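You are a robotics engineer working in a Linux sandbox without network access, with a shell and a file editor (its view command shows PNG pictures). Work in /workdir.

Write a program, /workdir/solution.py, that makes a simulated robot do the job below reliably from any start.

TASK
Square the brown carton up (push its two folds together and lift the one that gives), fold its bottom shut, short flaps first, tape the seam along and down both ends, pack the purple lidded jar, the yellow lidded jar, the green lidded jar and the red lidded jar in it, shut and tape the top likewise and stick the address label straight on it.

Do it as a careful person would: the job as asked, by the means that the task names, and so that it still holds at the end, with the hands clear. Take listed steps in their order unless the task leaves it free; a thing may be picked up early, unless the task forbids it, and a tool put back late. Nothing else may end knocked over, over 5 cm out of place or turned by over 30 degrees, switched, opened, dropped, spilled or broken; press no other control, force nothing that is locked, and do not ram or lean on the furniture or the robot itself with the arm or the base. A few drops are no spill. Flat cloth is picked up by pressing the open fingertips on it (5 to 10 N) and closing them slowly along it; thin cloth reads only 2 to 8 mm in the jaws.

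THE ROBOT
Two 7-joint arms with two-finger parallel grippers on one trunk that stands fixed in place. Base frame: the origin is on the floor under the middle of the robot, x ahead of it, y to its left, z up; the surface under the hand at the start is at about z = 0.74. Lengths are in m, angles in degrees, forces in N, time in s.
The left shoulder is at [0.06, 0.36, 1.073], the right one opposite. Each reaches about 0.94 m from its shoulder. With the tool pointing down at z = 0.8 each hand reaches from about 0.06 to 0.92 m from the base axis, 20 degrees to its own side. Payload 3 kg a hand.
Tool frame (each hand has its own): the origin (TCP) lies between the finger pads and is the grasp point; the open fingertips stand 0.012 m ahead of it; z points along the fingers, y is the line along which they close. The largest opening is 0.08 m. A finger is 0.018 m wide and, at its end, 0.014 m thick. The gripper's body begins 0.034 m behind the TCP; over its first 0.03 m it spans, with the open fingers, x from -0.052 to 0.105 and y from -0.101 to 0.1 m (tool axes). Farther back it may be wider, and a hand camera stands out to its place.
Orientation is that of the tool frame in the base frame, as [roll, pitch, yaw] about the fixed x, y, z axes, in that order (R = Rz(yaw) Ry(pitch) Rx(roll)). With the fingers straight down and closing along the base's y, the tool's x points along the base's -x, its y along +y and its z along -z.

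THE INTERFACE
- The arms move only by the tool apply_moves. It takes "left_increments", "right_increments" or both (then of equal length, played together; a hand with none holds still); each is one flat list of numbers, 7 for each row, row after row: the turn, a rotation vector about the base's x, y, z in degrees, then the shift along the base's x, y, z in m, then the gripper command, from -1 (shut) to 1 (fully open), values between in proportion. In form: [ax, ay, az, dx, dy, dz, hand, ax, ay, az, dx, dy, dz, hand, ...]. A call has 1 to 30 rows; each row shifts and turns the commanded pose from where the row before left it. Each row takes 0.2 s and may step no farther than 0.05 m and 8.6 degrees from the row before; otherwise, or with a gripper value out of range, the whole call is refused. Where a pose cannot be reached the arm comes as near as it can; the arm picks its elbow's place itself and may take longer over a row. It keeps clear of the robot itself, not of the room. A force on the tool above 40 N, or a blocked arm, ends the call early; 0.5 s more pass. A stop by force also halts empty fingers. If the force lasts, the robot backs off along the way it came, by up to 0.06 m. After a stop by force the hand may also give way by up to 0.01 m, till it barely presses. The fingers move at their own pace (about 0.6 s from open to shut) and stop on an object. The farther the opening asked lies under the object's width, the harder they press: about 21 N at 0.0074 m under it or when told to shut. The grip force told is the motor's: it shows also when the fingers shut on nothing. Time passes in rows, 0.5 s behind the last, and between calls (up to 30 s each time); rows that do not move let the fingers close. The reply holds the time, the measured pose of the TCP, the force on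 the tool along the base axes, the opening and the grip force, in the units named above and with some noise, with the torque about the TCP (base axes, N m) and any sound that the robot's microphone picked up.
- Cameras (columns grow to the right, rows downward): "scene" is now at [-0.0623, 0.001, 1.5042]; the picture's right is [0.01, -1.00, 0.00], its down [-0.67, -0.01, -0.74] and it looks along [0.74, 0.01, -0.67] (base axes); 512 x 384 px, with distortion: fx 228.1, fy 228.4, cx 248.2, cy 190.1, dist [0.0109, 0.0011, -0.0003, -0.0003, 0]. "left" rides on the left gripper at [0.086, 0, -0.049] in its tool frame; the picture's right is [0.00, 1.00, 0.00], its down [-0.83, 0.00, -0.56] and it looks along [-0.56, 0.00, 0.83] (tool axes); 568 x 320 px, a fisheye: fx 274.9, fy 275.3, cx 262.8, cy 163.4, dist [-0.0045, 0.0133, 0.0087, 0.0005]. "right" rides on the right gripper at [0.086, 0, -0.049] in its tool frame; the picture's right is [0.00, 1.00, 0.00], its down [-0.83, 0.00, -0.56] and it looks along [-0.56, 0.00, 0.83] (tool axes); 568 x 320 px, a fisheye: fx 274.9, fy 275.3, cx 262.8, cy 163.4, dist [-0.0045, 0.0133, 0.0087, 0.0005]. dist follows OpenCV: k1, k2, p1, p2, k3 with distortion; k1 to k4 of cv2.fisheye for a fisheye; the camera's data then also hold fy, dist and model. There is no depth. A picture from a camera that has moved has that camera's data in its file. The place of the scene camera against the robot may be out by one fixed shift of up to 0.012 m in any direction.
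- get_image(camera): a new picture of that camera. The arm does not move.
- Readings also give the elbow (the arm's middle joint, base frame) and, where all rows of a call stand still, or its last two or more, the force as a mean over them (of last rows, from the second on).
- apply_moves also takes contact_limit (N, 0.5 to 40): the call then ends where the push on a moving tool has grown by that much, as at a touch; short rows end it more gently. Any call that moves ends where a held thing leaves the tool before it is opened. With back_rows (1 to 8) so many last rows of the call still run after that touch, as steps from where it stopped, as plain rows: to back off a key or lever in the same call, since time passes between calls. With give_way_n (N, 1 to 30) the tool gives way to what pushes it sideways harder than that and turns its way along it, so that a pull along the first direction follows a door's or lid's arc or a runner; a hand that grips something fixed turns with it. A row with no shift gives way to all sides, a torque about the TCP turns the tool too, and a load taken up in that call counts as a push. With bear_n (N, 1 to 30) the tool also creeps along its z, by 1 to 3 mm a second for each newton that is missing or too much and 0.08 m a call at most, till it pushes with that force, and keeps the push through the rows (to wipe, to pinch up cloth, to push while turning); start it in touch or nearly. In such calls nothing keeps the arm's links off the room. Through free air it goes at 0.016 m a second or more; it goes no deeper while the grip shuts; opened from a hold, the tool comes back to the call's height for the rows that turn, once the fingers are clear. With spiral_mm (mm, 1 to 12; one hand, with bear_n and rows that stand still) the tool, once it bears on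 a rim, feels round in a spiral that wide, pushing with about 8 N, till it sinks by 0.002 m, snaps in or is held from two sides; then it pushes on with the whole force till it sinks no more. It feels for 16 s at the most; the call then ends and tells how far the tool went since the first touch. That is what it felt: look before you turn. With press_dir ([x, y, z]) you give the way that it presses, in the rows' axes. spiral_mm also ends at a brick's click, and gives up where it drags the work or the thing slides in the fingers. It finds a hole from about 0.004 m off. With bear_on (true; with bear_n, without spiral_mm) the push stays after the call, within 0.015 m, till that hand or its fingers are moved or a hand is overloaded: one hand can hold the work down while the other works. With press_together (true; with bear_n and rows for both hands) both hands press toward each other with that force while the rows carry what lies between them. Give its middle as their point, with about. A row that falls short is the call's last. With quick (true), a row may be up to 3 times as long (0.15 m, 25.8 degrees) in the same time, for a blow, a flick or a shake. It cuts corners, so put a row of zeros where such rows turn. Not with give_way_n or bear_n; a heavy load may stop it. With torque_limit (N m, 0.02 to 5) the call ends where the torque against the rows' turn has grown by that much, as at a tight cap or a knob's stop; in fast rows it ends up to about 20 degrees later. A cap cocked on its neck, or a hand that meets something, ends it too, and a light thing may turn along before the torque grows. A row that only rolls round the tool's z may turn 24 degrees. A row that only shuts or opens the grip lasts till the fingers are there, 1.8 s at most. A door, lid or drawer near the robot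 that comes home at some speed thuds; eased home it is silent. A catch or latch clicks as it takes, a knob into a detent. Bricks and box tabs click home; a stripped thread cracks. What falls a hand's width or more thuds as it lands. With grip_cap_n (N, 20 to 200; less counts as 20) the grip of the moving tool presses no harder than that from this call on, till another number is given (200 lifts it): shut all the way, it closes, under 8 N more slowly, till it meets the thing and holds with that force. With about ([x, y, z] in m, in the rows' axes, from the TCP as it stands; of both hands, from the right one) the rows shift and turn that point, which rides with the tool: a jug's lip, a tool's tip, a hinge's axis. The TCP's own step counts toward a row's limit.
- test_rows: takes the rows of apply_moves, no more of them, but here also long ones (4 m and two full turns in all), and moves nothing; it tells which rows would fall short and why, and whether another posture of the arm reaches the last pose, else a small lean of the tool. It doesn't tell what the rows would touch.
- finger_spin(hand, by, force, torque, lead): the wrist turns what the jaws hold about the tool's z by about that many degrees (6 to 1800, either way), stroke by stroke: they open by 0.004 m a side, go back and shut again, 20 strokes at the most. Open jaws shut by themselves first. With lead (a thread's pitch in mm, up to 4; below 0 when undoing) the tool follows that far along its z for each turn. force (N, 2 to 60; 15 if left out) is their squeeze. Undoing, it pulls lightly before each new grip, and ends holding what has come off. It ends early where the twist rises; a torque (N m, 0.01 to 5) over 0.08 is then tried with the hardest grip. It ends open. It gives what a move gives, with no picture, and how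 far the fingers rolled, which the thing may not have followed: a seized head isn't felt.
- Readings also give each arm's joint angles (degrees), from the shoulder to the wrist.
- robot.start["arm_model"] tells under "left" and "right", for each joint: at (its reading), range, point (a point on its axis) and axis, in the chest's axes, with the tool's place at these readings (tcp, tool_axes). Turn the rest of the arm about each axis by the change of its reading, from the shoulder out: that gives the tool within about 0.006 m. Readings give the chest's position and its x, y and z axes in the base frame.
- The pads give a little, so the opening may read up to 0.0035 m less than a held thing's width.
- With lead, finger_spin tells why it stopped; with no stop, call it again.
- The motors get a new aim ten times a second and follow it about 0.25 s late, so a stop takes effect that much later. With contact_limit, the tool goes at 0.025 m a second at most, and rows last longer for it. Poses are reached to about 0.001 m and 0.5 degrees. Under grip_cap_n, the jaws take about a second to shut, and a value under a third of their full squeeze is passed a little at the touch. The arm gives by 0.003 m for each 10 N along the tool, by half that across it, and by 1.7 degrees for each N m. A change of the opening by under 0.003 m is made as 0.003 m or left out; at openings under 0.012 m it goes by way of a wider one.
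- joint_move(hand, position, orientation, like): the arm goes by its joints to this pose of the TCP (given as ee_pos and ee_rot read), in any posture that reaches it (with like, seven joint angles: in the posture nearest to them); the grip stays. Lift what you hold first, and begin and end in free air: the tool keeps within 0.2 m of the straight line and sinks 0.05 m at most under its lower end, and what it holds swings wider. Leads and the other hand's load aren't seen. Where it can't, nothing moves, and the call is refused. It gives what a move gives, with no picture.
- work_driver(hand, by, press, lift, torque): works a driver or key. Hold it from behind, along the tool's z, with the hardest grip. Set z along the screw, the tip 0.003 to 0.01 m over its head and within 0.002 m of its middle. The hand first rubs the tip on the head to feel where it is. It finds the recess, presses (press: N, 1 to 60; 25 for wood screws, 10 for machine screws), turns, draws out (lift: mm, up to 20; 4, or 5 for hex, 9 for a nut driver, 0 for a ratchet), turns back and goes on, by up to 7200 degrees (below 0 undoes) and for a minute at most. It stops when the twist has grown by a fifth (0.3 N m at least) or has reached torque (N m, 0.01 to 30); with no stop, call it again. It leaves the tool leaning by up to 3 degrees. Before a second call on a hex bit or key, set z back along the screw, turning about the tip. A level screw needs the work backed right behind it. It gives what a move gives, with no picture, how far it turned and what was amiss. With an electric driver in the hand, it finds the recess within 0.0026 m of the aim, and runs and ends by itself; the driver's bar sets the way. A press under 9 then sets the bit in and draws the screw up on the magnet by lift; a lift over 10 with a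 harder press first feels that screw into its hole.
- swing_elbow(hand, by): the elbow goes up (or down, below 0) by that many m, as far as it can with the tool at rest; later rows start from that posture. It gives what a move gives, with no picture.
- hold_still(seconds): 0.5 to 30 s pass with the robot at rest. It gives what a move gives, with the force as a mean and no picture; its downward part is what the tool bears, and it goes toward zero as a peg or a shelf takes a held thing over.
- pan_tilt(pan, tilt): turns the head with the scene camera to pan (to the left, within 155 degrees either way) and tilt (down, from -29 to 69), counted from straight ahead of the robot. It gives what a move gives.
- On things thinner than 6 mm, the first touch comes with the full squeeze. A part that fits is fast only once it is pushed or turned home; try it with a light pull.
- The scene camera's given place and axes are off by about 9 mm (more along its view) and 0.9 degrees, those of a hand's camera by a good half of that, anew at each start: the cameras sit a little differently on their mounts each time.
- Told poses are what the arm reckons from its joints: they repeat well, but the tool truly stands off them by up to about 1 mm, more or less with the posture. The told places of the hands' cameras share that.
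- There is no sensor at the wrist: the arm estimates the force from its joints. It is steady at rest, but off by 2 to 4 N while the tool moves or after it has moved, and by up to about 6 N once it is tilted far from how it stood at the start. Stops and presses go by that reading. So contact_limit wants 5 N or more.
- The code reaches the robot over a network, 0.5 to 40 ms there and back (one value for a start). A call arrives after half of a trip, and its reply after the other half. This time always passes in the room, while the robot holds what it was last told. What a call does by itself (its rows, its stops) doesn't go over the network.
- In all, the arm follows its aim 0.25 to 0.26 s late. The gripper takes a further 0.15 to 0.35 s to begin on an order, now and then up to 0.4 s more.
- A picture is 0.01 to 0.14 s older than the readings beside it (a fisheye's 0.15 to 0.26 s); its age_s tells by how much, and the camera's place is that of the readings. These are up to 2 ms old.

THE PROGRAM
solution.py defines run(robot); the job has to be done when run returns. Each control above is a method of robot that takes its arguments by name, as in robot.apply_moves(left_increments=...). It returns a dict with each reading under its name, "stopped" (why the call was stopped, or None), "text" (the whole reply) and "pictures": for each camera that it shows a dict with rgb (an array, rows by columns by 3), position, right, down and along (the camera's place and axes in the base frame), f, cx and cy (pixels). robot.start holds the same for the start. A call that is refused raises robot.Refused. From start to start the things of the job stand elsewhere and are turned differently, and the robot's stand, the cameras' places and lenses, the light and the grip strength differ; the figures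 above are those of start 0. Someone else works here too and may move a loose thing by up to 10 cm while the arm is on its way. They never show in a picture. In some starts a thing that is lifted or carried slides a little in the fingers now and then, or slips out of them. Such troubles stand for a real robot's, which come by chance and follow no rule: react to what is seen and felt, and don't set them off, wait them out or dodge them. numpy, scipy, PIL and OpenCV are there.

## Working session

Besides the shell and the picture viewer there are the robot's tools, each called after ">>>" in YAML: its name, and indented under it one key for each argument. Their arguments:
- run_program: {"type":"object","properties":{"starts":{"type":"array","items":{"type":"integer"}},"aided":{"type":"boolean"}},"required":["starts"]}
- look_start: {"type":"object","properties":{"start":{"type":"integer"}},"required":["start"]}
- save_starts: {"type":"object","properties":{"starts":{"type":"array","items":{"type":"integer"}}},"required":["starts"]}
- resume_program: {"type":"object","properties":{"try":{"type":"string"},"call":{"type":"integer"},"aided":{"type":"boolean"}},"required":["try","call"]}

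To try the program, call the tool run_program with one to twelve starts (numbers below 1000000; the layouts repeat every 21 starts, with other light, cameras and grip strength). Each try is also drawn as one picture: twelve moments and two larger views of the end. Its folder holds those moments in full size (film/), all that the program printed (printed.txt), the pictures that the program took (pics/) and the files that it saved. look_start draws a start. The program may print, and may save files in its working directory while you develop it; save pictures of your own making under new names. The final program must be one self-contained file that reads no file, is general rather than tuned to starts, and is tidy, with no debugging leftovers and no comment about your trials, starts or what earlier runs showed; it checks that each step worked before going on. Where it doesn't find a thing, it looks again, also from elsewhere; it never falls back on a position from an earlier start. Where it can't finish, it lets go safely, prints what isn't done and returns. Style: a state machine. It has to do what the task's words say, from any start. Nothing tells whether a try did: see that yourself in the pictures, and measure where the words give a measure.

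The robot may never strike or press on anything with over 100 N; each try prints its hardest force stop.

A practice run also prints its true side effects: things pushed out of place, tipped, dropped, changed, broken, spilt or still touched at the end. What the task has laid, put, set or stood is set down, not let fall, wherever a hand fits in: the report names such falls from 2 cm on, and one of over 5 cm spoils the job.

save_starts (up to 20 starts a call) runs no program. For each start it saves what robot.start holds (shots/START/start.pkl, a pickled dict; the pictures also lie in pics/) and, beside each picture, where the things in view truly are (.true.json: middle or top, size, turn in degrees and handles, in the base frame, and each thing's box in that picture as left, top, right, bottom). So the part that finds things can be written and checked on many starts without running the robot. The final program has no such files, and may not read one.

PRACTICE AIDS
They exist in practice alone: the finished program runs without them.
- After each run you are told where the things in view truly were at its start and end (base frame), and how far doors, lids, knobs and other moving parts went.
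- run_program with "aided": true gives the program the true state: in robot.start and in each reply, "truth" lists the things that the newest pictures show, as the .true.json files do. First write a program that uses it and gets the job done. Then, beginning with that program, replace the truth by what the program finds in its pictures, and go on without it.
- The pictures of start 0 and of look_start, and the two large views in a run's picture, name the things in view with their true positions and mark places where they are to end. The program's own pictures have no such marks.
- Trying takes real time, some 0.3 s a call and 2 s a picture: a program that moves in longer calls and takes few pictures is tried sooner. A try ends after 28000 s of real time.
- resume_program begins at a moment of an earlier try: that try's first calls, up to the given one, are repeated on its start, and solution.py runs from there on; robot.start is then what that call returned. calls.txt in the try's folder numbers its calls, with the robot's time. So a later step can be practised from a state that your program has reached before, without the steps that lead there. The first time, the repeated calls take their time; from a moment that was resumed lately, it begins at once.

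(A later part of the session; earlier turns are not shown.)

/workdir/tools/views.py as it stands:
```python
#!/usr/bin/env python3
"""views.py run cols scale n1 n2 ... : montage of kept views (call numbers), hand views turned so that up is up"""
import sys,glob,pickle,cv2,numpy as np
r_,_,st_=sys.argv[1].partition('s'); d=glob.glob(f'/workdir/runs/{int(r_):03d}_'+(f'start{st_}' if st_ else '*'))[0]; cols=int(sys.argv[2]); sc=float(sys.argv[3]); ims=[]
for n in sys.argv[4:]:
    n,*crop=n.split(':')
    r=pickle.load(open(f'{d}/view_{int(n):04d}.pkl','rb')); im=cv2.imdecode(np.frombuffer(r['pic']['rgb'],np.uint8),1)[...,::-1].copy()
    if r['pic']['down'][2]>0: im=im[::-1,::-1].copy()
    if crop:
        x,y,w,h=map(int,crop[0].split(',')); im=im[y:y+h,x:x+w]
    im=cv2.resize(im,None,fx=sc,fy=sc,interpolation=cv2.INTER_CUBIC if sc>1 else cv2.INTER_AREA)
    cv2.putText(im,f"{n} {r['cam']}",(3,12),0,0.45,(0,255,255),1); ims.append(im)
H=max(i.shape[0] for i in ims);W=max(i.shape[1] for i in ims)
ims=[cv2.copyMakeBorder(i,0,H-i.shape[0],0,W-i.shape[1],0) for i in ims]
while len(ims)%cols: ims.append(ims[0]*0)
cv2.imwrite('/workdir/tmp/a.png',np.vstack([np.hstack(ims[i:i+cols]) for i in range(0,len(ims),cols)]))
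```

```bash
cd /workdir; cat src/b_see.py
```

```text
# ---------------------------------------------------------------- pictures


HUES = {"purple": (295, 25), "yellow": (54, 8), "green": (125, 30), "red": (4, 10)}     # middle and spread


class View:
    """A hand camera's picture; `mount` is the shift and the turn by which the camera sits off its told place."""

    def __init__(self, picture, mount):
        self.rgb = np.ascontiguousarray(picture["rgb"])
        self.lens = np.array([[picture["f"], 0, picture["cx"]], [0, picture["fy"], picture["cy"]], [0, 0, 1]])
        self.bend = vec(*picture["dist"])
        axes = np.column_stack([picture[axis] for axis in ("right", "down", "along")])
        self.told = vec(*picture["position"]), Rotation.from_matrix(axes).as_matrix()
        self.remount(mount)

    def remount(self, mount):
        position, axes = self.told
        self.eye = position + axes @ mount[:3]
        self.axes = axes @ Rotation.from_rotvec(mount[3:]).as_matrix()

    def px(self, points):
        seen = (points - self.eye) @ self.axes
        aside = np.hypot(seen[..., 0], seen[..., 1]) + 1e-9
        angle = np.arctan2(aside, seen[..., 2])
        scale = angle * np.polyval([*self.bend[::-1], 1], np.minimum(angle, 1.4) ** 2) / aside
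        return seen[..., :2] * scale[..., None] * np.diag(self.lens)[:2] + self.lens[:2, 2]

    def on(self, pixels, z):
        """Where the rays through these pixels meet the level z."""
        plain = cv2.fisheye.undistortPoints(np.reshape(pixels, (-1, 1, 2)).astype(float), self.lens, self.bend)
        rays = np.column_stack([plain[:, 0], np.ones(len(plain))]) @ self.axes.T
        return self.eye + rays * (z - self.eye[2]) / rays[:, 2:]

    def sample(self, image, points, outside=0.0):
        return pick(image, self.px(points), outside)

    def shows(self, points):
        pixels = self.px(points)
        return ((pixels > 4) & (pixels < vec(*self.rgb.shape[1::-1]) - 5)).all(axis=-1)

    def ridges(self):
        """The picture's edges, thinned, as their clearness times the cosine and sine of twice their normal's angle."""
        lab = blurred(cv2.cvtColor(self.rgb.astype(np.float32) / 255, cv2.COLOR_RGB2Lab), 0.8)
        across, down = (cv2.Scharr(lab, -1, *order) / 32 for order in ((1, 0), (0, 1)))
        double = blurred(np.dstack([(across ** 2 - down ** 2).sum(axis=2), 2 * (across * down).sum(axis=2)]), 0.7)
        power, angle = cv2.cartToPolar(double[..., 0], double[..., 1])
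        normal = np.dstack([np.cos(angle / 2), np.sin(angle / 2)])
        pixels = np.dstack(np.meshgrid(*map(np.arange, power.shape[::-1])))
        crest = (power >= pick(power, pixels + normal)) & (power > pick(power, pixels - normal))
        return double * (crest / (power + max(1.5, 4 * np.median(power))))[..., None]

    @functools.lru_cache(8)
    def edges(self, width):
        spread = blurred(self.ridges, width) * (width * math.sqrt(2 * math.pi))
        return spread / np.maximum(1, np.linalg.norm(spread, axis=2, keepdims=True))

    @functools.lru_cache(8)
    def tint(self, colour):
        """How much each pixel is of this colour, from 0 to 1."""
        smooth = blurred(self.rgb.astype(np.float32) / 255, 1.0)
        hue, saturation, brightness = cv2.split(cv2.cvtColor(smooth, cv2.COLOR_RGB2HSV))
        if colour == "white":
            return np.clip(3 - saturation / 0.1, 0, 1) * (brightness > 0.5)
        middle, spread = HUES[colour]
        return np.exp(-0.5 * (((hue - middle + 180) % 360 - 180) / spread) ** 2) * np.clip(saturation / 0.12 - 1, 0, 1)

    def project(self, dashes):
        """The middles of short pieces of edge in the picture, and their normals."""
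        ends = self.px(dashes)
        along = ends[..., 1, :] - ends[..., 0, :]
        along /= np.linalg.norm(along, axis=-1, keepdims=True) + 1e-9
        return ends.mean(axis=-2), along[..., ::-1] * (-1, 1)

    def support(self, pixels, normals, width):
        """How clearly the picture has edges with these normals at these pixels, from -1 to 1."""
        found, x, y = pick(self.edges(width), pixels), normals[..., 0], normals[..., 1]
        return found[..., 0] * (x * x - y * y) + found[..., 1] * 2 * x * y


def pick(image, pixels, outside=0.0):
    table = np.reshape(pixels, (-1, pixels.shape[-2], 2)).astype(np.float32)
    values = cv2.remap(image, table, None, cv2.INTER_LINEAR, borderValue=(outside,) * 4)
    return values.reshape(pixels.shape[:-1] + image.shape[2:])


def blurred(image, width):
    return cv2.GaussianBlur(image, (0, 0), width)


def grid(corner, far_corner, pitch, z):
    x, y = (np.arange(a, b, pitch) for a, b in zip(corner, far_corner))
    return np.stack(np.broadcast_arrays(x[:, None], y[None, :], z), axis=-1)


def grain_matches(views, spots, reach):
    """Pairs of pixels that show the same spot of the table's grain, with how sharply each pair is fixed."""
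    half, plans, matches = 14, [], []
    for view in views:
        grey = np.log(view.rgb.astype(np.float32).sum(axis=2) + 10)
        plan = view.sample(grey, spots, np.nan)
        plan[np.linalg.norm(spots - view.eye, axis=2) > 0.55] = np.nan
        plans.append(blurred(plan, 0.8) - cv2.blur(np.nan_to_num(plan), (11, 11)))
    wide, pitch = half + reach, spots[1, 0, 0] - spots[0, 0, 0]
    for a, b in itertools.combinations(range(len(views)), 2):
        for i, j in itertools.product(*(range(wide, size - wide, half) for size in spots.shape[:2])):
            patch = plans[a][i - half:i + half, j - half:j + half]
            around = plans[b][i - wide:i + wide, j - wide:j + wide]
            if np.isnan(patch).any() or np.isnan(around).any():
                continue
            likeness = cv2.matchTemplate(around, patch, cv2.TM_CCOEFF_NORMED)
            m, n = np.unravel_index(likeness[1:-1, 1:-1].argmax(), (2 * reach - 1,) * 2)
            peak = likeness[m:m + 3, n:n + 3].astype(float)
            slope = vec(peak[2, 1] - peak[0, 1], peak[1, 2] - peak[1, 0]) / 2
            mixed = (peak[2, 0] + peak[0, 2] - peak[0, 0] - peak[2, 2]) / 4
            curve = np.array([[2 * peak[1, 1] - peak[0, 1] - peak[2, 1], mixed],
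                              [mixed, 2 * peak[1, 1] - peak[1, 0] - peak[1, 2]]])
            sharpness, ways = np.linalg.eigh(curve)
            if peak[1, 1] < 0.6 or peak[1, 1] < peak.max() or sharpness[0] <= 0:
                continue
            shift = vec(m, n) + 1 - reach + np.linalg.solve(curve + 0.005 * np.eye(2), slope)
            weight = (ways * np.sqrt(np.maximum(sharpness - 0.02, 0))).T
            matches.append((a, b, views[a].px(spots[i, j]), views[b].px(spots[i, j] + pitch * vec(*shift, 0)), weight))
    return [np.array(column) for column in zip(*matches)]


def find_mount(views, spots):
    """The camera's mount that makes its pictures of the table agree."""
    mount = np.zeros(6)
    for reach, tolerances in ((12, (0.002, 0.0008, 0.0003)), (4, (0.0002,))):
        first, second, here, there, weights = grain_matches(views, spots, reach)

        def misfit(trial):
            apart = np.zeros((len(weights), 3))
            for k, view in enumerate(views):
                view.remount(trial)
                for which, pixels, sign in ((first == k, here, 1), (second == k, there, -1)):
                    if which.any():
                        apart[which] += sign * view.on(pixels[which], TABLE)
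            return np.einsum("nij,nj->ni", weights, apart[:, :2]).ravel()

        for tolerance in tolerances:
            mount = least_squares(misfit, mount, loss="cauchy", f_scale=tolerance, x_scale=[1, 1, 1, 3, 3, 3]).x
        errors = np.abs(misfit(mount)).reshape(-1, 2).max(axis=1)
    return mount, errors


# ---------------------------------------------------------------- shapes


def dashed(corners, pitch=0.01):
    """Short pieces of edge along a line through the corners."""
    pieces = []
    for a, b in zip(corners, corners[1:]):
        count = max(1, round(float(np.linalg.norm(b - a)) / pitch + 0.01))
        shares = (np.arange(count)[:, None] + vec(0.4, 0.6)) / count
        pieces.append(a + shares[..., None] * (b - a))
    return np.concatenate(pieces)


def ring(middle, radius, count):
    angles = (np.arange(count)[:, None] + vec(0.4, 0.6)) * 2 * math.pi / count
    return middle + radius * np.stack([np.cos(angles), np.sin(angles), 0 * angles], axis=-1)


def oblong(half_x, half_y, z, pitch=0.01):
    return dashed([vec(i * half_x, j * half_y, z) for i, j in ((1, 1), (-1, 1), (-1, -1), (1, -1), (1, 1))], pitch)


class Shape:
    """A thing's edges; they depend on its x, y and yaw and on further values, each known to within its `leeway`."""
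    leeway = (0.02, 0.02, 10)

    def __init__(self, outline=None, colour=None, spots=None):
        self.outline, self.colour, self.spots = outline, colour, spots

    def dashes(self, values):
        return self.outline @ rot(Z, values[2]).T + level(values, 0)

    def unhidden(self, values, view):
        return np.ones(len(self.outline), bool)

    def visible(self, values, view):
        return view.shows(self.dashes(values)[:, 0]) & self.unhidden(values, view)

    def coloured(self, values, views, shifts=np.zeros((1, 3))):
        """How well the thing's colour shows where it should, from 0 to 1."""
        if self.colour is None:
            return np.ones(len(shifts))
        spots = self.spots @ rot(Z, values[2]).T + level(values, 0) + shifts[:, None]
        return np.max([view.sample(view.tint(self.colour), spots).mean(axis=1) for view in views], axis=0)

    def score(self, values, views):
        dashes = self.dashes(values)
        found = np.concatenate([view.support(*view.project(dashes), 1.2)[self.visible(values, view)] for view in views])
        least = 0.8 * max(self.unhidden(values, view).sum() for view in views)
        return found.sum() / max(len(found), least) * min(1.0, 1.5 * self.coloured(values, views)[0])

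    def search(self, values, views, reach, swing, pitch=0.004, turn=2.0, width=4.0):
        """The best of a lattice of places and headings around `values`."""
        steps = np.arange(-round(reach / pitch), round(reach / pitch) + 1) * pitch
        shifts = vec(*[(x, y, 0) for x in steps for y in steps])
        masks = [np.flatnonzero(self.unhidden(values, view)) for view in views]
        thin = 1 + sum(map(len, masks)) // 250
        best, best_values = -np.inf, None
        for more in np.arange(-round(swing / turn), round(swing / turn) + 1) * turn:
            trial = np.array(values, float)
            trial[2] += more
            dashes = self.dashes(trial)
            total = sum(view.support(*view.project(dashes[mask[::thin]] + shifts[:, None, None]), width).sum(axis=1)
                        for view, mask in zip(views, masks)) * self.coloured(trial, views, shifts)
            if total.max() > best:
                trial[:2] += shifts[total.argmax(), :2]
                best, best_values = total.max(), trial
        return best_values

    def sweep(self, values, views, index, choices, trust=1.0):
        """The best of these choices for one value, judged by the edges that it moves; `trust` favours small changes."""
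        step = np.eye(len(values))[index]
        moved = np.abs(self.dashes(values + step) - self.dashes(values)).max(axis=(1, 2)) > 5e-4

        def merit(trial):
            dashes = self.dashes(trial)[moved]
            found = np.concatenate([view.support(*view.project(dashes), 2.5)[self.visible(trial, view)[moved]]
                                    for view in views])
            weight = trust if abs(trial[index] - values[index]) < 15 else 1.0
            return max(0.1, (found - 0.15).sum()) * weight * self.coloured(trial, views)[0] ** 2

        return max((values + step * (choice - values[index]) for choice in choices), key=merit)

    def settle(self, values, views, windows=(4, 3, 2.2, 1.6, 1.2, 1.0, 1.0)):
        """Draws the shape onto the nearest edges in the pictures."""
        start, leeway = np.array(values, float), vec(*self.leeway)
        values, offsets = start.copy(), np.arange(-10, 10.1, 0.5)
        for window in windows:
            masks = [self.visible(values, view) for view in views]
            nudged = np.array([self.dashes(values + 0.01 * step) for step in [0 * leeway, *np.diag(leeway)]])
            slopes, profiles = [], []
            for view, mask in zip(views, masks):
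                if mask.any():
                    pixels, normals = view.project(nudged[:, mask])
                    slopes.append(((pixels[1:] - pixels[0]) * normals[0]).sum(axis=2).T / 0.01)
                    across = pixels[0, :, None] + offsets[:, None] * normals[0, :, None]
                    profiles.append(np.maximum(0, view.support(across, normals[0, :, None], 0.8)) ** 2)
            if not slopes:
                break
            slopes, profiles, change = np.concatenate(slopes), np.concatenate(profiles), 0 * leeway
            for _ in range(4):
                near = profiles * np.exp(-0.5 * ((offsets - (slopes @ change)[:, None]) / window) ** 2)
                mass = near.sum(axis=1) + 1e-9
                weighed = slopes.T * mass / (mass + 1)
                change = np.linalg.solve(weighed @ slopes + 30 * np.eye(len(leeway)),
                                         weighed @ (near @ offsets / mass) + 30 * (start - values) / leeway)
            values += change * leeway
        return values


class Cardboard(Shape):
    """The carton's twelve plates."""
    LENGTH, WIDTH = 0.19, 0.14

    def tube(self, corner, upper, lower):
        """Middles, axes and half sizes of the plates; x runs along the long walls and z along the tube."""
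        side, plates = heading(corner), []
        walls = ((side * self.WIDTH / 2, Y), (-side * self.WIDTH / 2, -Y),
                 (-X * self.LENGTH / 2, heading(corner + 90)), (X * self.LENGTH / 2, heading(corner - 90)))
        for k, (middle, outward) in enumerate(walls):
            middle, along = middle + outward * CARD / 2, vec(-outward[1], outward[0], 0)
            length, inset = (self.LENGTH, 0.0) if k < 2 else (self.WIDTH, CARD)
            plates.append((middle, (along, Z, outward), (length / 2, WALL / 2, CARD / 2)))
            for end, angle in ((Z, upper[k]), (-Z, lower)):
                way, normal = cosd(angle) * end - sind(angle) * outward, cosd(angle) * outward + sind(angle) * end
                plates.append((middle + (WALL / 2 - inset) * end + FLAP / 2 * way, (along, way, normal),
                               (length / 2 - CARD, FLAP / 2, CARD / 2)))
        return [np.array(part) for part in zip(*plates)]

    def locate(self, start, views, least):
        """Looks near `start` first, and farther off unless the carton is plainly there."""
        found = []
        for lattice in ((0.024, 8), (0.15, 39, 0.006, 3.0, 6.0)):
            values = self.unfold(self.settle(self.search(start, views, *lattice), views), views)
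            found.append((self.score(values, views), values))
            note("card", values, found[-1][0])
            if found[-1][0] > least and np.linalg.norm((values - start)[:2]) < 0.02 and abs(values[2] - start[2]) < 7:
                break
        score, values = max(found, key=lambda pair: pair[0])
        return values if score > least else None

    def dashes(self, values):
        middles, axes, halves = self.plates(values)
        if self.outline is None:
            self.outline = [np.concatenate([oblong(x, y, z, 0.014), oblong(x, y, -z, 0.014)]) for x, y, z in halves]
        return np.concatenate([own @ turn + middle for own, turn, middle in zip(self.outline, axes, middles)])

    def unhidden(self, values, view):
        points = self.dashes(values).mean(axis=1)
        middles, axes, halves = self.plates(values)
        eye = np.einsum("pij,pj->pi", axes, view.eye - middles)[:, None]
        rays = np.einsum("pij,nj->pni", axes, points - view.eye) + 1e-12
        faces = (np.array([halves, -halves])[:, :, None] * vec(0.99, 0.99, 0.9) - eye) / rays
        enters, leaves = faces.min(axis=0).max(axis=2), faces.max(axis=0).min(axis=2)
        return ~((enters < leaves) & (enters < 0.998)).any(axis=0)


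class FlatShape(Cardboard):
    """Values: x, y, yaw and the angle by which the carton has opened."""
    leeway = (0.02, 0.02, 10, 10)

    def unfold(self, values, views):
        return self.settle(self.sweep(values, views, 3, range(1, 120, 2)), views)

    def plates(self, values):
        middles, axes, halves = self.tube(values[3], (0, 0, 0, 0), 0)
        turn = np.array([-Y, Z, -X]) @ rot(Z, values[2]).T
        return (middles + heading(values[3]) * self.WIDTH / 2) @ turn + level(values, TABLE + CARD), axes @ turn, halves


class StandingShape(Cardboard):
    """Values: x, y, yaw, skew and the angles of the upper flaps."""
    leeway = (0.02, 0.02, 10, 5, 30, 30, 30, 30)

    def __init__(self, upright):
        super().__init__()
        self.upright = upright

    def unfold(self, values, views):
        """The long flaps' angles, and the short ones' unless the long ones hold them down."""
        for index in range(4, 8):
            if index >= 6 and min(values[4:6]) > FOLDED:
                values[index] = 88
            else:
                values = self.sweep(values, views, index, range(-100, 71, 2), 1.6)
        return self.settle(values, views)

    def plates(self, values):
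        middles, axes, halves = self.tube(90 + values[3], values[4:], 90 if self.upright else 0)
        turn = rot(Z, values[2]).T
        height = TABLE + WALL / 2 + (CARD / 2 if self.upright else FLAP)
        return middles @ turn + level(values, height), axes @ turn, halves


class TapedShape(StandingShape):
    """The flaps are shut, and the tape hides the seam."""
    leeway = (0.02, 0.02, 10, 5, 0.01, 0.01, 0.01, 0.01)

    def unfold(self, values, views):
        return values

    def unhidden(self, values, view):
        aside = (self.dashes(values).mean(axis=1) - level(values, 0)) @ heading(values[2] + 90)
        return super().unhidden(values, view) & (np.abs(aside) > 0.01)


def lid_shape(colour, top):
    return Shape(ring(top * Z, LID_RADIUS, 24), colour, ring(top * Z, 0.6 * LID_RADIUS, 8)[:, 0])


def label_shape(z):
    return Shape(oblong(LABEL_LENGTH / 2, LABEL_WIDTH / 2, z), "white", oblong(0.048, 0.03, z, 0.03)[:, 0])


def redness(points, views):
    seen = [view.sample(view.tint("red"), points, np.nan) for view in views]
    return np.nansum(seen, axis=0) / np.maximum(np.isfinite(seen).sum(axis=0), min(2, len(views)))


class GunShape(Shape):
    """Values: the x, y and yaw of the handle's middle, its height, and the gun's pitch and roll."""

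    def __init__(self, fallen):
        rims = [ring(level(middle, z), radius, count) for z in (0.025, -0.026) for middle, radius, count in
                ((GUN_ROLL, ROLL_RADIUS, 32), (GUN_ROLL, 0.037, 24), (GUN_ROLLER, 0.0115, 10))]
        handle = [oblong(*HANDLE[:2] / 2 - 0.001, z, 0.007) for z in (0.015, -0.015)]
        super().__init__(np.concatenate([*rims, *handle, dashed(GUN_PLATE)]), "red", np.linspace(-X, X, 6) * 0.05)
        self.leeway = (0.02, 0.02, 10, 0.02, 10, 20) if fallen else (0.02, 0.02, 10, 1e-5, 0.01, 0.01)
        self.rests = list(itertools.product(range(-24, 57, 8), range(0, 360, 90))) if fallen else [(0, 0)]

    @staticmethod
    def gun(values):
        return Gun(level(values, values[3]), values[2], *values[4:])

    def dashes(self, values):
        gun = self.gun(values)
        return self.outline @ gun.turn.T + gun.handle

    def coloured(self, values, views, shifts=np.zeros((1, 3))):
        gun = self.gun(values)
        return redness(self.spots @ gun.turn.T + gun.handle + shifts[:, None], views).mean(axis=1)

    def unhidden(self, values, view):
        gun, inward = self.gun(values), np.cross(np.diff(GUN_PLATE, axis=0), Z)
        sight = self.outline.mean(axis=1)[:, None] + np.outer(np.arange(0.004, 0.12, 0.003), unit(view.eye - gun.handle) @ gun.turn)
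        in_roll = (np.linalg.norm((sight - GUN_ROLL)[..., :2], axis=2) < ROLL_RADIUS - 0.001) & (np.abs(sight[..., 2]) < 0.025)
        in_handle = (np.abs(sight) < HANDLE / 2 - 0.0015).all(axis=2)
        in_plate = (sight @ inward.T > (GUN_PLATE[1:] * inward).sum(axis=1)).all(axis=2) & (np.abs(sight[..., 2] + 0.028) < 0.0016)
        return ~(in_roll | in_handle | in_plate).any(axis=1)

    def trials(self, views):
        """Every way for the gun to rest on the table that has red where its handle is, and its support by edges."""
        for pitch, roll in self.rests:
            z = TABLE + 0.001 - self.dashes(vec(0, 0, 0, 0, pitch, roll))[..., 2].min()
            spots = grid((0.45, -0.72), (1.05, 0.15), 0.008, z)
            places = spots[redness(spots, views) > 0.5] * (1, 1, 0)
            for yaw in range(0, 360, 8) if len(places) else ():
                values = vec(0, 0, yaw, z, pitch, roll)
                colour = self.coloured(values, views, places)
                reddest = np.argsort(-colour)[:12]
                if colour.max() > 0.55:
                    dashes = self.dashes(values) + places[reddest, None, None]
                    values[:2] = places[reddest[0], :2]
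                    merit = colour[reddest] * sum(
                        view.support(*view.project(dashes[:, self.unhidden(values, view)][:, ::2]), 4.0).sum(axis=1)
                        for view in views)
                    values[:2] = places[reddest[merit.argmax()], :2]
                    yield merit.max(), values

    def locate(self, starts, views, least):
        settled = [self.settle(self.settle(values, views, (6, 5, 4, 3)), views) for values in starts]
        score, values = max(((self.score(values, views), values) for values in settled),
                            key=lambda pair: pair[0], default=(0, None))
        note("gun", values, score)
        return self.gun(values) if score > least else None


class Eyes:
    """Finds the things in the hand cameras' pictures; each finder returns None where it sees none."""

    def __init__(self, arms):
        self.arms = arms
        self.mount = {h: np.zeros(6) for h in HANDS}
        self.latest = []

    def shoot(self, *hands):
        self.arms.wait(0.5)
        self.latest = [View(self.arms.call("get_image", camera=h)["pictures"][h], self.mount[h]) for h in hands]
        return self.latest

    def calibrate(self, hand, views):
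        """Learns from views of the table how the camera truly sits."""
        middle = np.mean([view.eye[1] for view in views])
        self.mount[hand], errors = find_mount(views, grid((0.55, middle - 0.3), (0.95, middle + 0.3), 0.0015, TABLE))
        return np.sum(errors < 0.0003) > 200

    @staticmethod
    def table_edge(views):
        spots = grid((0.45, -0.5), (0.7, 0.5), 0.001, TABLE)[:, ::10]
        steps = 0
        for view in views:
            lab = view.sample(cv2.cvtColor(view.rgb.astype(np.float32) / 255, cv2.COLOR_RGB2Lab), spots, np.nan)
            steps += np.nansum(np.minimum(np.linalg.norm(lab[4:] - lab[:-4], axis=2), 20), axis=1)
        return float(spots[2 + np.argmax(steps), 0, 0])

    @staticmethod
    def flat(views, guess):
        shape, start = FlatShape(), vec(*guess.middle[:2], guess.yaw, guess.angle)
        values = shape.locate(start, views, 0.3)
        return None if values is None else Flat(values, values[2], values[3])

    @staticmethod
    def carton(views, guess):
        shape = (TapedShape if guess.shut else StandingShape)(guess.upright)
        values = shape.locate(vec(*guess.lid[:2], guess.yaw, guess.skew, *(guess.flaps[flap] for flap in FLAPS)), views, 0.3)
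        if values is None:
            return None
        return Carton(values, values[2], guess.upright, values[3], dict(zip(FLAPS, values[4:])), guess.shut)

    @staticmethod
    def taped(views, carton, strip, facing):
        """The share of a line on the carton that lies under tape, which is redder than the card beside it."""
        line, leads = np.linspace(*strip, 16), []
        for view in views:
            if (view.eye - line[0]) @ facing > 0.03:
                redness = np.log((view.rgb[..., 0] + 5.0) / (view.rgb[..., 2] + 5.0)).astype(np.float32)
                rows = view.sample(blurred(redness, 1.5), line + vec(-0.05, -0.008, 0.008, 0.05)[:, None, None] * carton.v)
                leads.append(rows[1:3].min(axis=0) - rows[[0, 3]].mean(axis=0))
        note("tape", 0, np.max(leads, axis=0))
        return np.mean(np.max(leads, axis=0) > 0.2)

    @staticmethod
    def jar(views, colour, guess, reach, floors=(BOARD_TOP, TABLE)):
        """The middle of a standing jar's lid."""
        found = []
        for top in np.add(floors, JAR_HEIGHT):
            shape = lid_shape(colour, top)
            values = shape.settle(shape.search(level(guess, 0), views, reach, 0), views)
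            found.append((shape.score(values, views), top, values))
        score, top, values = max(found, key=lambda item: item[:2])
        note("jar", values, [f[0] for f in found], shape.coloured(values, views))
        return level(values, top) if score > 0.35 else None

    def in_carton(self, views, colour, carton):
        """Whether the jar stands in the carton; one camera at least can see it there."""
        lids = (self.jar([view], colour, carton.lid, 0.08, (TABLE + 2 * CARD,)) for view in views)
        return any(lid is not None and carton.contains(lid) for lid in lids)

    @staticmethod
    def gun(views, fallen=False):
        """One view shows a gun that lies on its plate; it takes several to tell how else it may have fallen."""
        shape = GunShape(fallen)
        likeliest = sorted(shape.trials(views), key=lambda trial: -trial[0])[:8]
        return shape.locate([values for _, values in likeliest], views, 0.3 if fallen else 0.45)

    @staticmethod
    def gun_again(views, gun):
        return GunShape(False).locate([vec(*gun.handle[:2], gun.yaw, gun.handle[2], 0, 0)], views, 0.35)

    @staticmethod
    def handle_seated(view):
        """A gun that sits right in the fingers has its handle close before the lens."""
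        covered = (view.rgb.max(axis=2) < 50) | (view.tint("red") > 0.5)
        note("seat", 0, [covered.mean(), np.mean(view.rgb.max(axis=2) < 50)])
        return covered.mean() > 0.35

    @staticmethod
    def label(views, guess, yaw, reach, swing):
        shape = label_shape(guess[2])
        values = shape.settle(shape.search(vec(*guess[:2], yaw), views, reach, swing, turn=4.0), views)
        note("label", values, shape.score(values, views), shape.coloured(values, views))
        return (level(values, guess[2]), values[2]) if shape.score(values, views) > 0.45 else None


def note(*a):
    pass
```

```bash
cd /workdir; cat src/dev.py; cat tools/build.py; cat exp/d1.py; cat tools/sum.sh
```

```text
# ================================================================ DEV HARNESS (never in the final program)
import sys, pickle, base64, builtins, inspect, json, time


def log(*a):
    with open('log.txt', 'a') as f:
        builtins.print(*a, file=f)


def r1(a, n=1):
    return [round(float(x), n) for x in a]


HAND_BOXES = dict(body=((-0.032, -0.1, -0.105), (0.032, 0.1, -0.034)), box=((-0.052, -0.035, -0.10), (-0.03, 0.035, -0.034)),
                  stalk=((0.03, -0.02, -0.075), (0.105, 0.02, -0.034)), wrist=((-0.045, -0.045, -0.27), (0.045, 0.045, -0.10)))


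def box_points(lo, hi):
    g = [np.linspace(a, b, max(2, int((b - a) / 0.02) + 1)) for a, b in zip(lo, hi)]
    return np.array(np.meshgrid(*g)).reshape(3, -1).T


HAND_PTS = {k: box_points(*b) for k, b in HAND_BOXES.items()}


def box_dist(P, lo, hi):
    return np.linalg.norm(np.maximum(0, np.maximum(np.array(lo) - P, P - np.array(hi))), axis=1).min()


def clearances(before, kw, things):
    worst = {}
    poses = {}
    n = 1
    for h in HANDS:
        p, R = vec(*before[h + '_ee_pos']), Rotation.from_euler('xyz', before[h + '_ee_rot'], degrees=True).as_matrix()
        poses[h] = [(p, R)]
        for row in np.reshape(kw.get(h + '_increments', []), (-1, 7)):
            p, R = p + row[3:6], Rotation.from_rotvec(row[:3], degrees=True).as_matrix() @ R
            poses[h].append((p, R))
        n = max(n, len(poses[h]))
    obst = {'table': (vec(0.95, 0, 0.72), np.eye(3), vec(0.4, 0.7, 0.02)), 'leaflet': (vec(1.0, 0, 0.85), np.eye(3), vec(0.04, 0.25, 0.12))}
    for name, t in things.items():
        if 'jar' in name or 'label' in name or 'gun' in name:
            if t['centre'][2] < 0.82 and t.get('size'):
                obst[name.split()[0] if 'jar' in name else name.split()[-1]] = (vec(*t['centre']), rot(Z, t['yaw']), vec(*t['size']) / 2)
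    for i in range(n):
        P = {h: poses[h][min(i, len(poses[h]) - 1)] for h in HANDS}
        for h in HANDS:
            if len(poses[h]) == 1:
                continue
            o = HANDS[1 - HANDS.index(h)]
            for part, pts in HAND_PTS.items():
                W = pts @ P[h][1].T + P[h][0]
                L = (W - P[o][0]) @ P[o][1]
                for other, b in HAND_BOXES.items():
                    k = 'hands'
                    d = box_dist(L, *b)
                    if d < worst.get(k, (9,))[0]:
                        worst[k] = (d, f'{h[0]}.{part}-{other}')
                for k, (c, R, half) in obst.items():
                    d = box_dist((W - c) @ R, -half, half)
                    if d < worst.get(k, (9,))[0]:
                        worst[k] = (d, f'{h[0]}.{part}')
    return ' '.join(f'[{k} {w} {d * 1000:.0f}]' for k, (d, w) in worst.items() if d < (0.02 if k == 'hands' else 0.012) and not (k == 'gun' and w[0] == 'r'))


class Proxy:
    """counts and logs the calls; keeps the truth"""

    def __init__(s, robot, first):
        s.r, s.n, s.start, s.Refused = robot, first, robot.start, robot.Refused
        s.things = {t['name']: t for t in robot.start.get('truth') or []}
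        s.fresh = set()
        s.job = None

    def __getattr__(s, name):
        def f(**kw):
            where = [f'{x.function}:{x.lineno}' for x in inspect.stack(0)[1:8]
                     if x.function not in ('call', 'go', 'move', 'both', 'f', 'run', 'set_grip', 'swing', 'wait', 'shoot', 'work', 'bear_down')][:1]
            s.n += 1
            near = clearances(s.job.arms.reading, kw, s.things) if name == 'apply_moves' else ''
            try:
                r = getattr(s.r, name)(**kw)
            except s.r.Refused as e:
                log(s.n, name, where, 'REFUSED', e)
                raise
            for t in r.get('truth') or []:
                s.things[t['name']] = t
                s.fresh.add(t['name'])
            if name == 'hold_still' and kw['seconds'] < 1:
                return r
            if name == 'get_image':
                p = dict(r['pictures'][kw['camera']])
                rec = dict(n=s.n, cam=kw['camera'], pic=p, truth=r.get('truth'), where=where, state=s.job and s.job.state,
                           reading={k: v for k, v in s.job.arms.reading.items() if k not in ('pictures', 'truth', 'text', 'arm_model')})
                rec['pic']['rgb'] = cv2.imencode('.png', np.ascontiguousarray(p['rgb']))[1].tobytes()
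                if KEEP:
                    pickle.dump(rec, open(f'view_{s.n:04d}.pkl', 'wb'))
                return r
            hs = [h for h in HANDS if h + '_increments' in kw or kw.get('hand') == h] or HANDS
            line = f"{s.n} t{r['time']:.0f} {where[0] if where else name}"
            for h in hs:
                line += (f" |{h[0].upper()} {r1(1000 * vec(*r[h + '_ee_pos']), None)} F{r1(r[h + '_wrist_force'])} g{r[h + '_finger_gap'] * 1000:.1f}")
                q = r[h + '_joint angles']
                m = np.minimum(np.array(q) - [-164, -99, -164, 6, -164, -33, -209], np.array([164, 99, 164, 174, 164, 179, 119]) - q)
                if VERBOSE or m.min() < 12:
                    line += f" q{r1(q, None)}"
                tq = vec(*r[h + '_wrist_torque'])
                if np.abs(tq).max() > 0.5:
                    line += f" T{r1(tq, 2)}"
            line = line.replace(', ', ',')
            for l in r['text'].splitlines():
                if l.startswith('heard') or 'reach' in l:
                    line += ' >> ' + l[:150]
            if r['stopped']:
                line += ' STOP ' + str(r['stopped'])
            log(line + (' NEAR ' + near if near else ''))
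            return r
        return f


def abbreviate(P, names):
    c = P.things.get('brown carton', {})
    s = f"c={c.get('centre')} yaw={c.get('yaw')} tilt={c.get('tilt')} "
    s += ' '.join(''.join(w[0] if w != 'back' else 'k' for w in n.split()[2:]) + '=' + str(round(t['now']))
                  for n, t in sorted(P.things.items()) if 'now' in t and 'carton' in n and n in names)
    return s


def plain(v):
    if isinstance(v, Load):
        return ('__load__', *v)
    if isinstance(v, (Flat, Carton, Gun)):
        return ('__obj__', type(v).__name__, dict(v.__dict__))
    return v


NOTES = []


def note(*a):
    NOTES.append(a)


def true_carton(T, guess):
    walls = ['brown carton', 'brown carton back wall', 'brown carton left wall', 'brown carton right wall']
    f, k, l, r = (vec(*T[n]['centre']) for n in walls)
    mid = (f + k + l + r) / 4
    u = unit(level(r - l, 0)); u *= np.sign(u @ guess.u)
    return mid, math.degrees(math.atan2(u[1], u[0]))


class LogEyes(Eyes):
    """logs what is found, and how far from the truth where there is one"""

    def report(s, method, args, out):
        P = s.arms.robot
        scores = [np.round(np.ravel(n[2]), 2).tolist() if n[0] != 'tape' else round(float(np.min(n[2])), 2) for n in NOTES]
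        NOTES.clear()
        T = {k: v for k, v in P.things.items() if k in P.fresh}
        text, err = str(out), ''
        try:
            if out is not None and method == 'flat':
                text = f'{r1(out.middle[:2] * 1000, None)} yaw {out.yaw:.1f} angle {out.angle:.0f}'
                t = T['brown carton']; err = r1([*(out.middle - t['centre'])[:2] * 1000, out.yaw - t['yaw'] - 90])
            if out is not None and method == 'carton':
                text = f'{r1(out.lid[:2] * 1000, None)} yaw {out.yaw:.1f} skew {out.skew:.1f} {r1(out.flaps.values(), None)}'
                mid, yaw = true_carton(T, out); err = r1([*(out.lid - mid)[:2] * 1000, out.yaw - yaw])
            if out is not None and method == 'jar':
                text = f'{args[1]} {r1(out * 1000, None)}'
                err = r1((out - T[args[1] + ' lidded jar']['centre'] - 0.032 * Z) * 1000)
            if out is not None and method in ('gun', 'gun_again'):
                text = f'{r1(out.handle * 1000, None)} ypr {r1([out.yaw, out.pitch, out.roll], None)}'
                t = T['red tape gun']
                err = r1([*(out.at(vec(0.0915, 0.017, 0)) - t['centre']) * 1000, (out.yaw - t['yaw'] + 45) % 90 - 45])
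            if out is not None and method == 'label':
                text = f'{r1(out[0][:2] * 1000, None)} yaw {out[1]:.1f}'
                t = T['red tape gun' if method == 'gun' else 'address label']
                err = r1([*(out[0] - t['centre'])[:2] * 1000, (out[1] - t['yaw'] + 45) % 90 - 45])
        except KeyError:
            pass
        if not (method == 'jar' and len(args) > 4 and out is None):
            log(f'   {method.upper()} {text} score {scores}'.replace(', ', ','), f'ERR {err}'.replace(', ', ',') if err else '')
        if KEEP and method not in ('taped', 'handle_seated'):
            pickle.dump(dict(method=method, args=[plain(x) for x in args[1:]], first=P.n - len(s.latest) + 1, last=P.n, out=plain(out),
                             state=P.job.state, things=T, mount=s.mount), open(f'case_{P.n:04d}_{len(T) and method or method}.pkl', 'wb'))
        return out

    def shoot(s, *hands):
        s.arms.robot.fresh = set()
        return Eyes.shoot(s, *hands)

    def calibrate(s, hand, views):
        ok = Eyes.calibrate(s, hand, views)
        log('   MOUNT', hand, r1(s.mount[hand][:3] * 1000), r1(np.degrees(s.mount[hand][3:]), 2), ok)
        return ok


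for _m in ('flat', 'carton', 'jar', 'gun', 'gun_again', 'label', 'taped', 'handle_seated'):
    def _f(s, *a, _m=_m, **k):
        f = Eyes.__dict__[_m]
        return s.report(_m, a, f.__func__(*a, **k) if isinstance(f, staticmethod) else f(s, *a))
    setattr(LogEyes, _m, _f)


def snapshot(job):
    A = job.arms
    keep = {k: v for k, v in job.__dict__.items() if k not in ('arms', 'eyes', 'step')}
    eyes = {k: v for k, v in job.eyes.__dict__.items() if k not in ('arms', 'latest')}
    pickle.dump(dict(n=A.robot.n, job={k: plain(v) for k, v in keep.items()}, eyes={k: plain(v) for k, v in eyes.items()},
                     aim=A.aim, grip=A.grip, things=A.robot.things), open(f'snap_{A.robot.n:04d}_{job.state}.pkl', 'wb'))


def restore(job, S):
    def rich(v):
        if isinstance(v, tuple) and len(v) == 5 and isinstance(v[0], str) and v[0] == '__load__':
            return Load(*v[1:])
        if isinstance(v, tuple) and len(v) == 3 and isinstance(v[0], str) and v[0] == '__obj__':
            o = object.__new__(globals()[v[1]]); o.__dict__.update(v[2]); return o
        return v
    job.__dict__.update({k: rich(v) for k, v in S['job'].items()})
    job.eyes.__dict__.update({k: rich(v) for k, v in S['eyes'].items()})
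    job.arms.aim, job.arms.grip = S['aim'], S['grip']
    job.arms.robot.things = {**S['things'], **job.arms.robot.things}


class Halt(BaseException):
    pass


def run(robot):
    S = pickle.loads(base64.b64decode(SNAP)) if SNAP else None
    P = Proxy(robot, S['n'] if S else 0)
    job = Job(P)
    P.job = job
    if EYES:
        job.eyes = globals()[EYES](job.arms)
    if S:
        restore(job, S)
        if job.carton is not None and not hasattr(job.carton, 'shut'):
            job.carton.shut = False
    if BEGIN:
        job.state = BEGIN
    step = job.step
    def stepped():
        log(f'== {job.state} (after call {P.n})' + (f' jut {job.jut * 1000:.1f} hang {job.hanging:.1f}' if job.state in ('tape_near_end', 'return_gun') else ''))
        snapshot(job)
        if job.state == UNTIL:
            raise Halt
        try:
            return step()
        except Setback as e:
            log('SETBACK', job.state, e)
            P.fresh = set()
            for c in ('left', 'right', 'scene'):
                job.arms.call('get_image', camera=c)
            T = P.things
            log('   TRUTH', ' '.join(f"{k.split()[0 if 'jar' in k else -1]}{r1(1000 * vec(*t['centre']), None)}y{t['yaw']:.0f}t{t['tilt']}".replace(', ', ',')
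                                     for k, t in T.items() if k in P.fresh and 'tilt' in t and k.split()[-1] in ('jar', 'gun', 'carton', 'label')))
            if STRICT:
                raise Halt
            raise
    job.step = stepped
    try:
        job.work()
    except Halt:
        pass
    except Exception:
        import traceback
        log(traceback.format_exc())
#!/usr/bin/env python3
"""build.py [final] [from=RUN:STATE[:k]] [until=STATE] [begin=STATE] [eyes=TruthEyes] [v=1] [strict=0] [keep=0] [x=extra.py]"""
import sys,glob,base64,os
os.chdir('/workdir')
o=dict(a.split('=',1) if '=' in a else (a,'1') for a in sys.argv[1:])
src=''.join(open(f).read() for f in sorted(glob.glob('src/[a-z]_*.py')))
if 'final' not in o:
    snap=''
    if 'from' in o:
        r,st,*k=o['from'].split(':'); r,_,st_=r.partition('s'); d=glob.glob(f'runs/{int(r):03d}_'+(f'start{st_}' if st_ else '*'))[0]
        fs=sorted(glob.glob(f'{d}/**/snap_*_{st}.pkl',recursive=True)); f=fs[int(k[0]) if k else 0]
        snap=base64.b64encode(open(f,'rb').read()).decode(); print('resume',os.path.basename(d),'call',int(os.path.basename(f).split('_')[1]))
    src+=open('src/dev.py').read()
    for x in o.get('x','').split(','):
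        if x: src+='\n'+open(x).read()
    src+=f"\nSNAP={snap!r}\nUNTIL={o.get('until')!r}\nBEGIN={o.get('begin')!r}\nEYES={o.get('eyes','LogEyes')!r}\nVERBOSE={int(o.get('v',0))}\nSTRICT={int(o.get('strict',1))}\nKEEP={int(o.get('keep',1))}\n"
open('solution.py','w').write(src)
compile(src,'solution.py','exec')
DETAIL=0
DRILLS=[('caught',0.097),('flip',),('drop',0,10,80,0.68,-0.45),('drop',0,10,-80,0.68,-0.45)]+[('random',)]*6
#!/bin/bash
# summary of the last N runs
for R in $(ls -d /workdir/runs/* | tail -${1:-1}); do echo "## $R  last: $(grep '^==' $R/log.txt | tail -1)"; grep -B${2:-1} "SETBACK\|STOP\|Error\|REFUSED" $R/log.txt | cut -c1-${3:-230}; done
```

```bash
cd /workdir; ls runs | tail -8; tail -40 runs/071_start0/log.txt | cut -c1-220; cat tools/off.py | head -80; cat exp/s3.py
```

```text
069_start9
070_start0
070_start15
070_start4
071_start0
071_start15
071_start4
071_start9
   TRUTH purple[771,291,782]y-103t0 yellow[763,201,782]y-85t0 green[857,283,782]y-90t0 red[849,193,782]y-107t0 label[826,-281,815]y-85t0 gun[600,-406,781]y-4t90
== recover (after call 364)
365 t650 recover:892 |L [520,300,1050] F[0.6,-0.8,-2.9] g80.1 |R [760,-280,1040] F[0.9,-1.0,0.8] g79.6
366 t651 withdraw:914 |L [520,300,1050] F[0.8,-0.7,-3.1] g80.1 |R [760,-280,1040] F[0.9,-1.0,0.7] g79.6
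367 t652 withdraw:922 |L [520,300,1050] F[0.7,-0.7,-2.9] g80.1
368 t654 withdraw:922 |R [519,-300,1050] F[1.5,0.0,0.1] g79.6
== take_stock (after call 368)
== seize_gun (after call 368)
369 t657 find:977 |R [600,-420,1000] F[0.7,-1.6,0.8] g79.6
   GUN None score [[0.1]] 
372 t661 find:977 |R [660,-450,1080] F[0.9,-0.9,0.7] g79.6
   GUN None score [[0.11]] 
375 t664 find:977 |R [720,-220,1100] F[0.9,-2.6,0.4] g79.6
   GUN None score [[0]] 
378 t668 find:977 |R [760,-280,1040] F[2.4,0.0,1.1] g79.6
   GUN None score [[0.29]] 
SETBACK seize_gun the tape gun is not to be seen
   TRUTH purple[771,291,782]y-103t0 yellow[763,201,782]y-85t0 green[857,283,782]y-90t0 red[849,193,782]y-107t0 label[826,-281,815]y-85t0 gun[600,-406,781]y-4t90
== recover (after call 383)
384 t675 recover:892 |L [520,300,1050] F[0.8,-1.1,-2.2] g80.1 |R [760,-280,1040] F[2.6,0.5,1.1] g79.6
385 t677 withdraw:914 |L [520,300,1050] F[0.7,-1.1,-2.3] g80.1 |R [760,-280,1040] F[2.8,0.6,1.3] g79.6
386 t677 withdraw:922 |L [520,300,1050] F[0.7,-1.0,-2.1] g80.1
387 t680 withdraw:922 |R [520,-300,1050] F[0.9,-1.4,1.8] g79.6
== take_stock (after call 387)
== seize_gun (after call 387)
388 t682 find:977 |R [600,-420,1001] F[1.8,-0.2,1.3] g79.6
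   GUN None score [[0.07]] 
391 t686 find:977 |R [660,-450,1080] F[-0.9,-1.3,1.7] g79.6
   GUN None score [[0.16]] 
394 t690 find:977 |R [720,-220,1100] F[-1.2,-1.0,1.7] g79.6
   GUN None score [[0]] 
397 t693 find:977 |R [760,-280,1040] F[-1.4,0.4,0.5] g79.6
   GUN None score [[0.29]] 
SETBACK seize_gun the tape gun is not to be seen
   TRUTH purple[771,291,782]y-103t0 yellow[763,201,782]y-85t0 green[857,283,782]y-90t0 red[849,193,782]y-107t0 label[826,-281,815]y-85t0 gun[600,-406,781]y-4t90
== recover (after call 402)
== give_up (after call 402)
403 t700 withdraw:914 |L [520,300,1050] F[1.3,0.6,-2.3] g80.1 |R [760,-280,1040] F[-1.3,0.5,0.6] g79.6
404 t701 withdraw:922 |L [520,300,1050] F[1.5,0.5,-2.4] g80.1
405 t703 withdraw:922 |R [520,-301,1050] F[1.1,-2.0,2.4] g79.6
"""offline harness: from off import *  (loads src/a_base + b_see)"""
import glob,pickle,cv2,numpy as np,time,sys,os
exec(open('/workdir/src/a_base.py').read()); exec(open('/workdir/src/b_see.py').read())
np.set_printoptions(precision=2,suppress=True,linewidth=170)
def rundir(r):
    r,_,s=str(r).partition('s'); return glob.glob(f'/workdir/runs/{int(r):03d}_'+(f'start{s}' if s else '*'))[0]
def rec(d,n):
    r=pickle.load(open(f'{d}/view_{n:04d}.pkl','rb'))
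    r['pic']['rgb']=cv2.imdecode(np.frombuffer(r['pic']['rgb'],np.uint8),1); return r
def recs(d,a=0,b=9999):
    return [rec(d,n) for n in sorted(int(f[-8:-4]) for f in glob.glob(d+'/view_*.pkl')) if a<=n<=b]
def rich(v):
    if isinstance(v,tuple) and len(v)==3 and isinstance(v[0],str) and v[0]=='__obj__':
        o=object.__new__(globals()[v[1]]); o.__dict__.update(v[2]); return o
    return v
def cases(d,method='*'):
    for f in sorted(glob.glob(f'{d}/case_*_{method}.pkl')):
        c=pickle.load(open(f,'rb')); c['args']=[rich(a) for a in c['args']]; c['out']=rich(c['out']); yield c
def tile(ims,cols,out='/workdir/tmp/a.png',sc=1):
    ims=[cv2.resize(i,None,fx=sc,fy=sc,interpolation=cv2.INTER_AREA if sc<1 else cv2.INTER_CUBIC) if sc!=1 else i for i in ims]
    ims=[np.dstack([i]*3) if i.ndim==2 else i for i in ims]
    H=max(i.shape[0] for i in ims);W=max(i.shape[1] for i in ims)
    ims=[cv2.copyMakeBorder(i,0,H-i.shape[0],0,W-i.shape[1],0) for i in ims]
    while len(ims)%cols: ims.append(ims[0]*0)
    cv2.imwrite(out,np.vstack([np.hstack(ims[i:i+cols]) for i in range(0,len(ims),cols)])[...,::-1])
def dots(view,P,col=(0,255,255),im=None,k=2,flip=True):
    im=cv2.resize(view.rgb,None,fx=k,fy=k,interpolation=cv2.INTER_CUBIC) if im is None else im
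    for x,y in (view.px(P).reshape(-1,2)+0.5)*k-0.5:
        if 0<=x<im.shape[1]-1 and 0<=y<im.shape[0]-1: im[int(round(y)),int(round(x))]=col; im[int(round(y))+1 if y<im.shape[0]-2 else 0,int(round(x))]=col
    return im
def up(view,im): return im[::-1,::-1].copy() if view.axes[2,1]>0 else im
def true_carton(T,guess):
    walls=['brown carton','brown carton back wall','brown carton left wall','brown carton right wall']
    f,k,l,r=(vec(*T[n]['centre']) for n in walls); mid=(f+k+l+r)/4
    u=unit(level(r-l,0)); u*=np.sign(u@guess.u); w=unit(level(k-f,0)); w*=np.sign(w@guess.v)
    yaw=math.degrees(math.atan2(u[1],u[0])); c=Carton(mid,yaw,guess.upright,math.degrees(math.atan2(w[1],w[0]))-90-yaw)
    for name,p in zip(('front','back','left','right'),(f,k,l,r)):
        key=('left' if (p-mid)@c.v>0 else 'right') if name in('front','back') else ('far' if (p-mid)@c.u>0 else 'near')
        c.flaps[key]=T.get(f"brown carton {name} {'top' if guess.upright else 'bottom'} flap",{}).get('now',np.nan)
    return c
_E={}
def eyes_of(r):
    f=f'/workdir/tmp/eyes_{r}.pkl'; E=Eyes(None)
    if os.path.exists(f): E.mount=pickle.load(open(f,'rb'))[0]; return E
    R=recs(rundir(r),0,20)
    for h in HANDS: E.calibrate(h,[View(x['pic'],np.zeros(6)) for x in R if x['cam']==h])
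    pickle.dump((E.mount,None),open(f,'wb')); return E
def views_of(r,c):
    m=c['mount'] if 'mount' in c else eyes_of(r).mount
    return [View(x['pic'],m[x['cam']]) for x in recs(rundir(r),c['first'],c['last']) if x['cam']!='scene']
# gun recovery drills: caught gun and dropped gun, without the carton
import random
def gun_truth(self, tag=''):
    P = self.arms.robot; P.fresh = set()
    self.arms.call('get_image', camera='scene')
    t = P.things.get('red tape gun')
    if t:
        c, h = vec(*t['centre']), vec(*t['handles'][0])
        log('   GUNTRUTH', tag, 'fresh' if 'red tape gun' in P.fresh else 'stale', r1(c * 1000, None), r1(h * 1000, None), t['yaw'], t['tilt'])

def size_up(self):
    self.carton = self.on_work_spot(False)
    self.arms.go(left=(vec(0.5, 0.3, 1.05), DOWN))
    self.gun_home = self.find_gun()
    self.drills = list(DRILLS)
    self.rng = random.Random(int(self.gun_home.yaw * 1000))
    return 'take_stock'
Job.size_up = size_up

def take_stock(self):
    if self.gun_astray:
        return 'seize_gun'
    self.visits.clear()
    if not self.drills or self.arms.reading['time'] > 1000:
        raise Halt
    arms, kind = self.arms, self.drills.pop(0)
    gun = self.find_gun()
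    log('   DRILL', kind)
    if kind[0] == 'caught':
        hold, tool = self.on_handle(gun)
        hold = gun.at(GUN_HOLD - kind[1] * X)
        arms.go(right=(hold - 0.14 * tool[:, 2], tool, opening(0.05)))
        self.grasp_gun('tape gun', hold, tool)
        path = self.tipping(gun.at(GUN_HOLD), gun.yaw)
        arms.go(right=[(p + (0.05 + 0.06 * k / 8) * Z, t) for k, (p, t) in enumerate(path)], step=0.02)
        arms.go(right=self.nose_down(self.carton.at(0.02, -0.22, 0), 0.19), step=0.02)
        gun_truth(self, 'hanging')
        return 'return_gun'
    hold, tool = self.on_handle(gun)
    if kind[0] == 'flip':
        hold = gun.at(GUN_TAIL); self.gun = gun
        arms.go(right=(hold - 0.14 * tool[:, 2], tool, opening(0.05)))
        self.grasp_gun('stray gun', hold, tool)
        return 'flip_gun'
    arms.go(right=(hold - 0.14 * tool[:, 2], tool, opening(0.05)))
    self.grasp_gun('tape gun', hold, tool)
    h, U = 0.012, self.rng.uniform
    if kind[0] == 'random':
        kind, h = ('drop', U(-100, 0), U(50, 90), U(-15, 15), U(0.66, 0.74), U(-0.47, -0.36)), U(0.02, 0.16)
        log('   RANDOM', r1(kind[1:], 2), round(h, 2))
    _, yaw, pitch, roll, x, y = kind
    R = rot(Z, yaw) @ rot(Y, pitch) @ rot(X, roll)
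    pts = GunShape(False).outline.mean(axis=1) - GUN_HOLD
    low = min((pts @ R.T)[:, 2].min(), (HAND_PTS['body'] @ (R @ rot(Y, -16) @ DOWN).T)[:, 2].min())
    arms.go(right=(vec(x, y, 1.0),))
    arms.go(right=[(None, rot(Z, yaw * s) @ rot(Y, pitch * s) @ rot(X, roll * s) @ rot(Y, -16) @ DOWN) for s in (0.25, 0.5, 0.75, 1)])
    arms.go(right=(vec(x, y, TABLE + h - low),), step=0.02)
    self.load = None
    arms.set_grip('right', OPEN)
    arms.go(right=arms.shifted('right', -0.08 * arms.aim['right'][1][:, 2]))
    arms.wait(1)
    self.withdraw()
    gun_truth(self, 'dropped')
    return 'seize_gun'
Job.take_stock = take_stock

_trail = Job.trail_gun
def trail_gun(self):
    arms, (*path, end) = self.arms, self.trail()
    gun_truth(self, 'start')
    for a, b in zip(path, path[1:] + [end + 0.02 * Z]):
        for s in (0.5, 1):
            arms.go(right=(between(a, b, s),), step=0.01)
        gun_truth(self)
    self.set_down(end)
    arms.go(right=(end + 0.08 * Z,))
    return "seize_gun"
if 0 or DETAIL: Job.trail_gun = trail_gun
```

```bash
cd /workdir; python3 tools/views.py 71s0 2 1 390 393 396 399 | tail -2; ls runs/071_start0/view_03[89]* runs/071_start0/view_04*
```

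```text
runs/071_start0/view_0380.pkl
runs/071_start0/view_0381.pkl
runs/071_start0/view_0382.pkl
runs/071_start0/view_0383.pkl
runs/071_start0/view_0390.pkl
runs/071_start0/view_0393.pkl
runs/071_start0/view_0396.pkl
runs/071_start0/view_0399.pkl
runs/071_start0/view_0400.pkl
runs/071_start0/view_0401.pkl
runs/071_start0/view_0402.pkl
```

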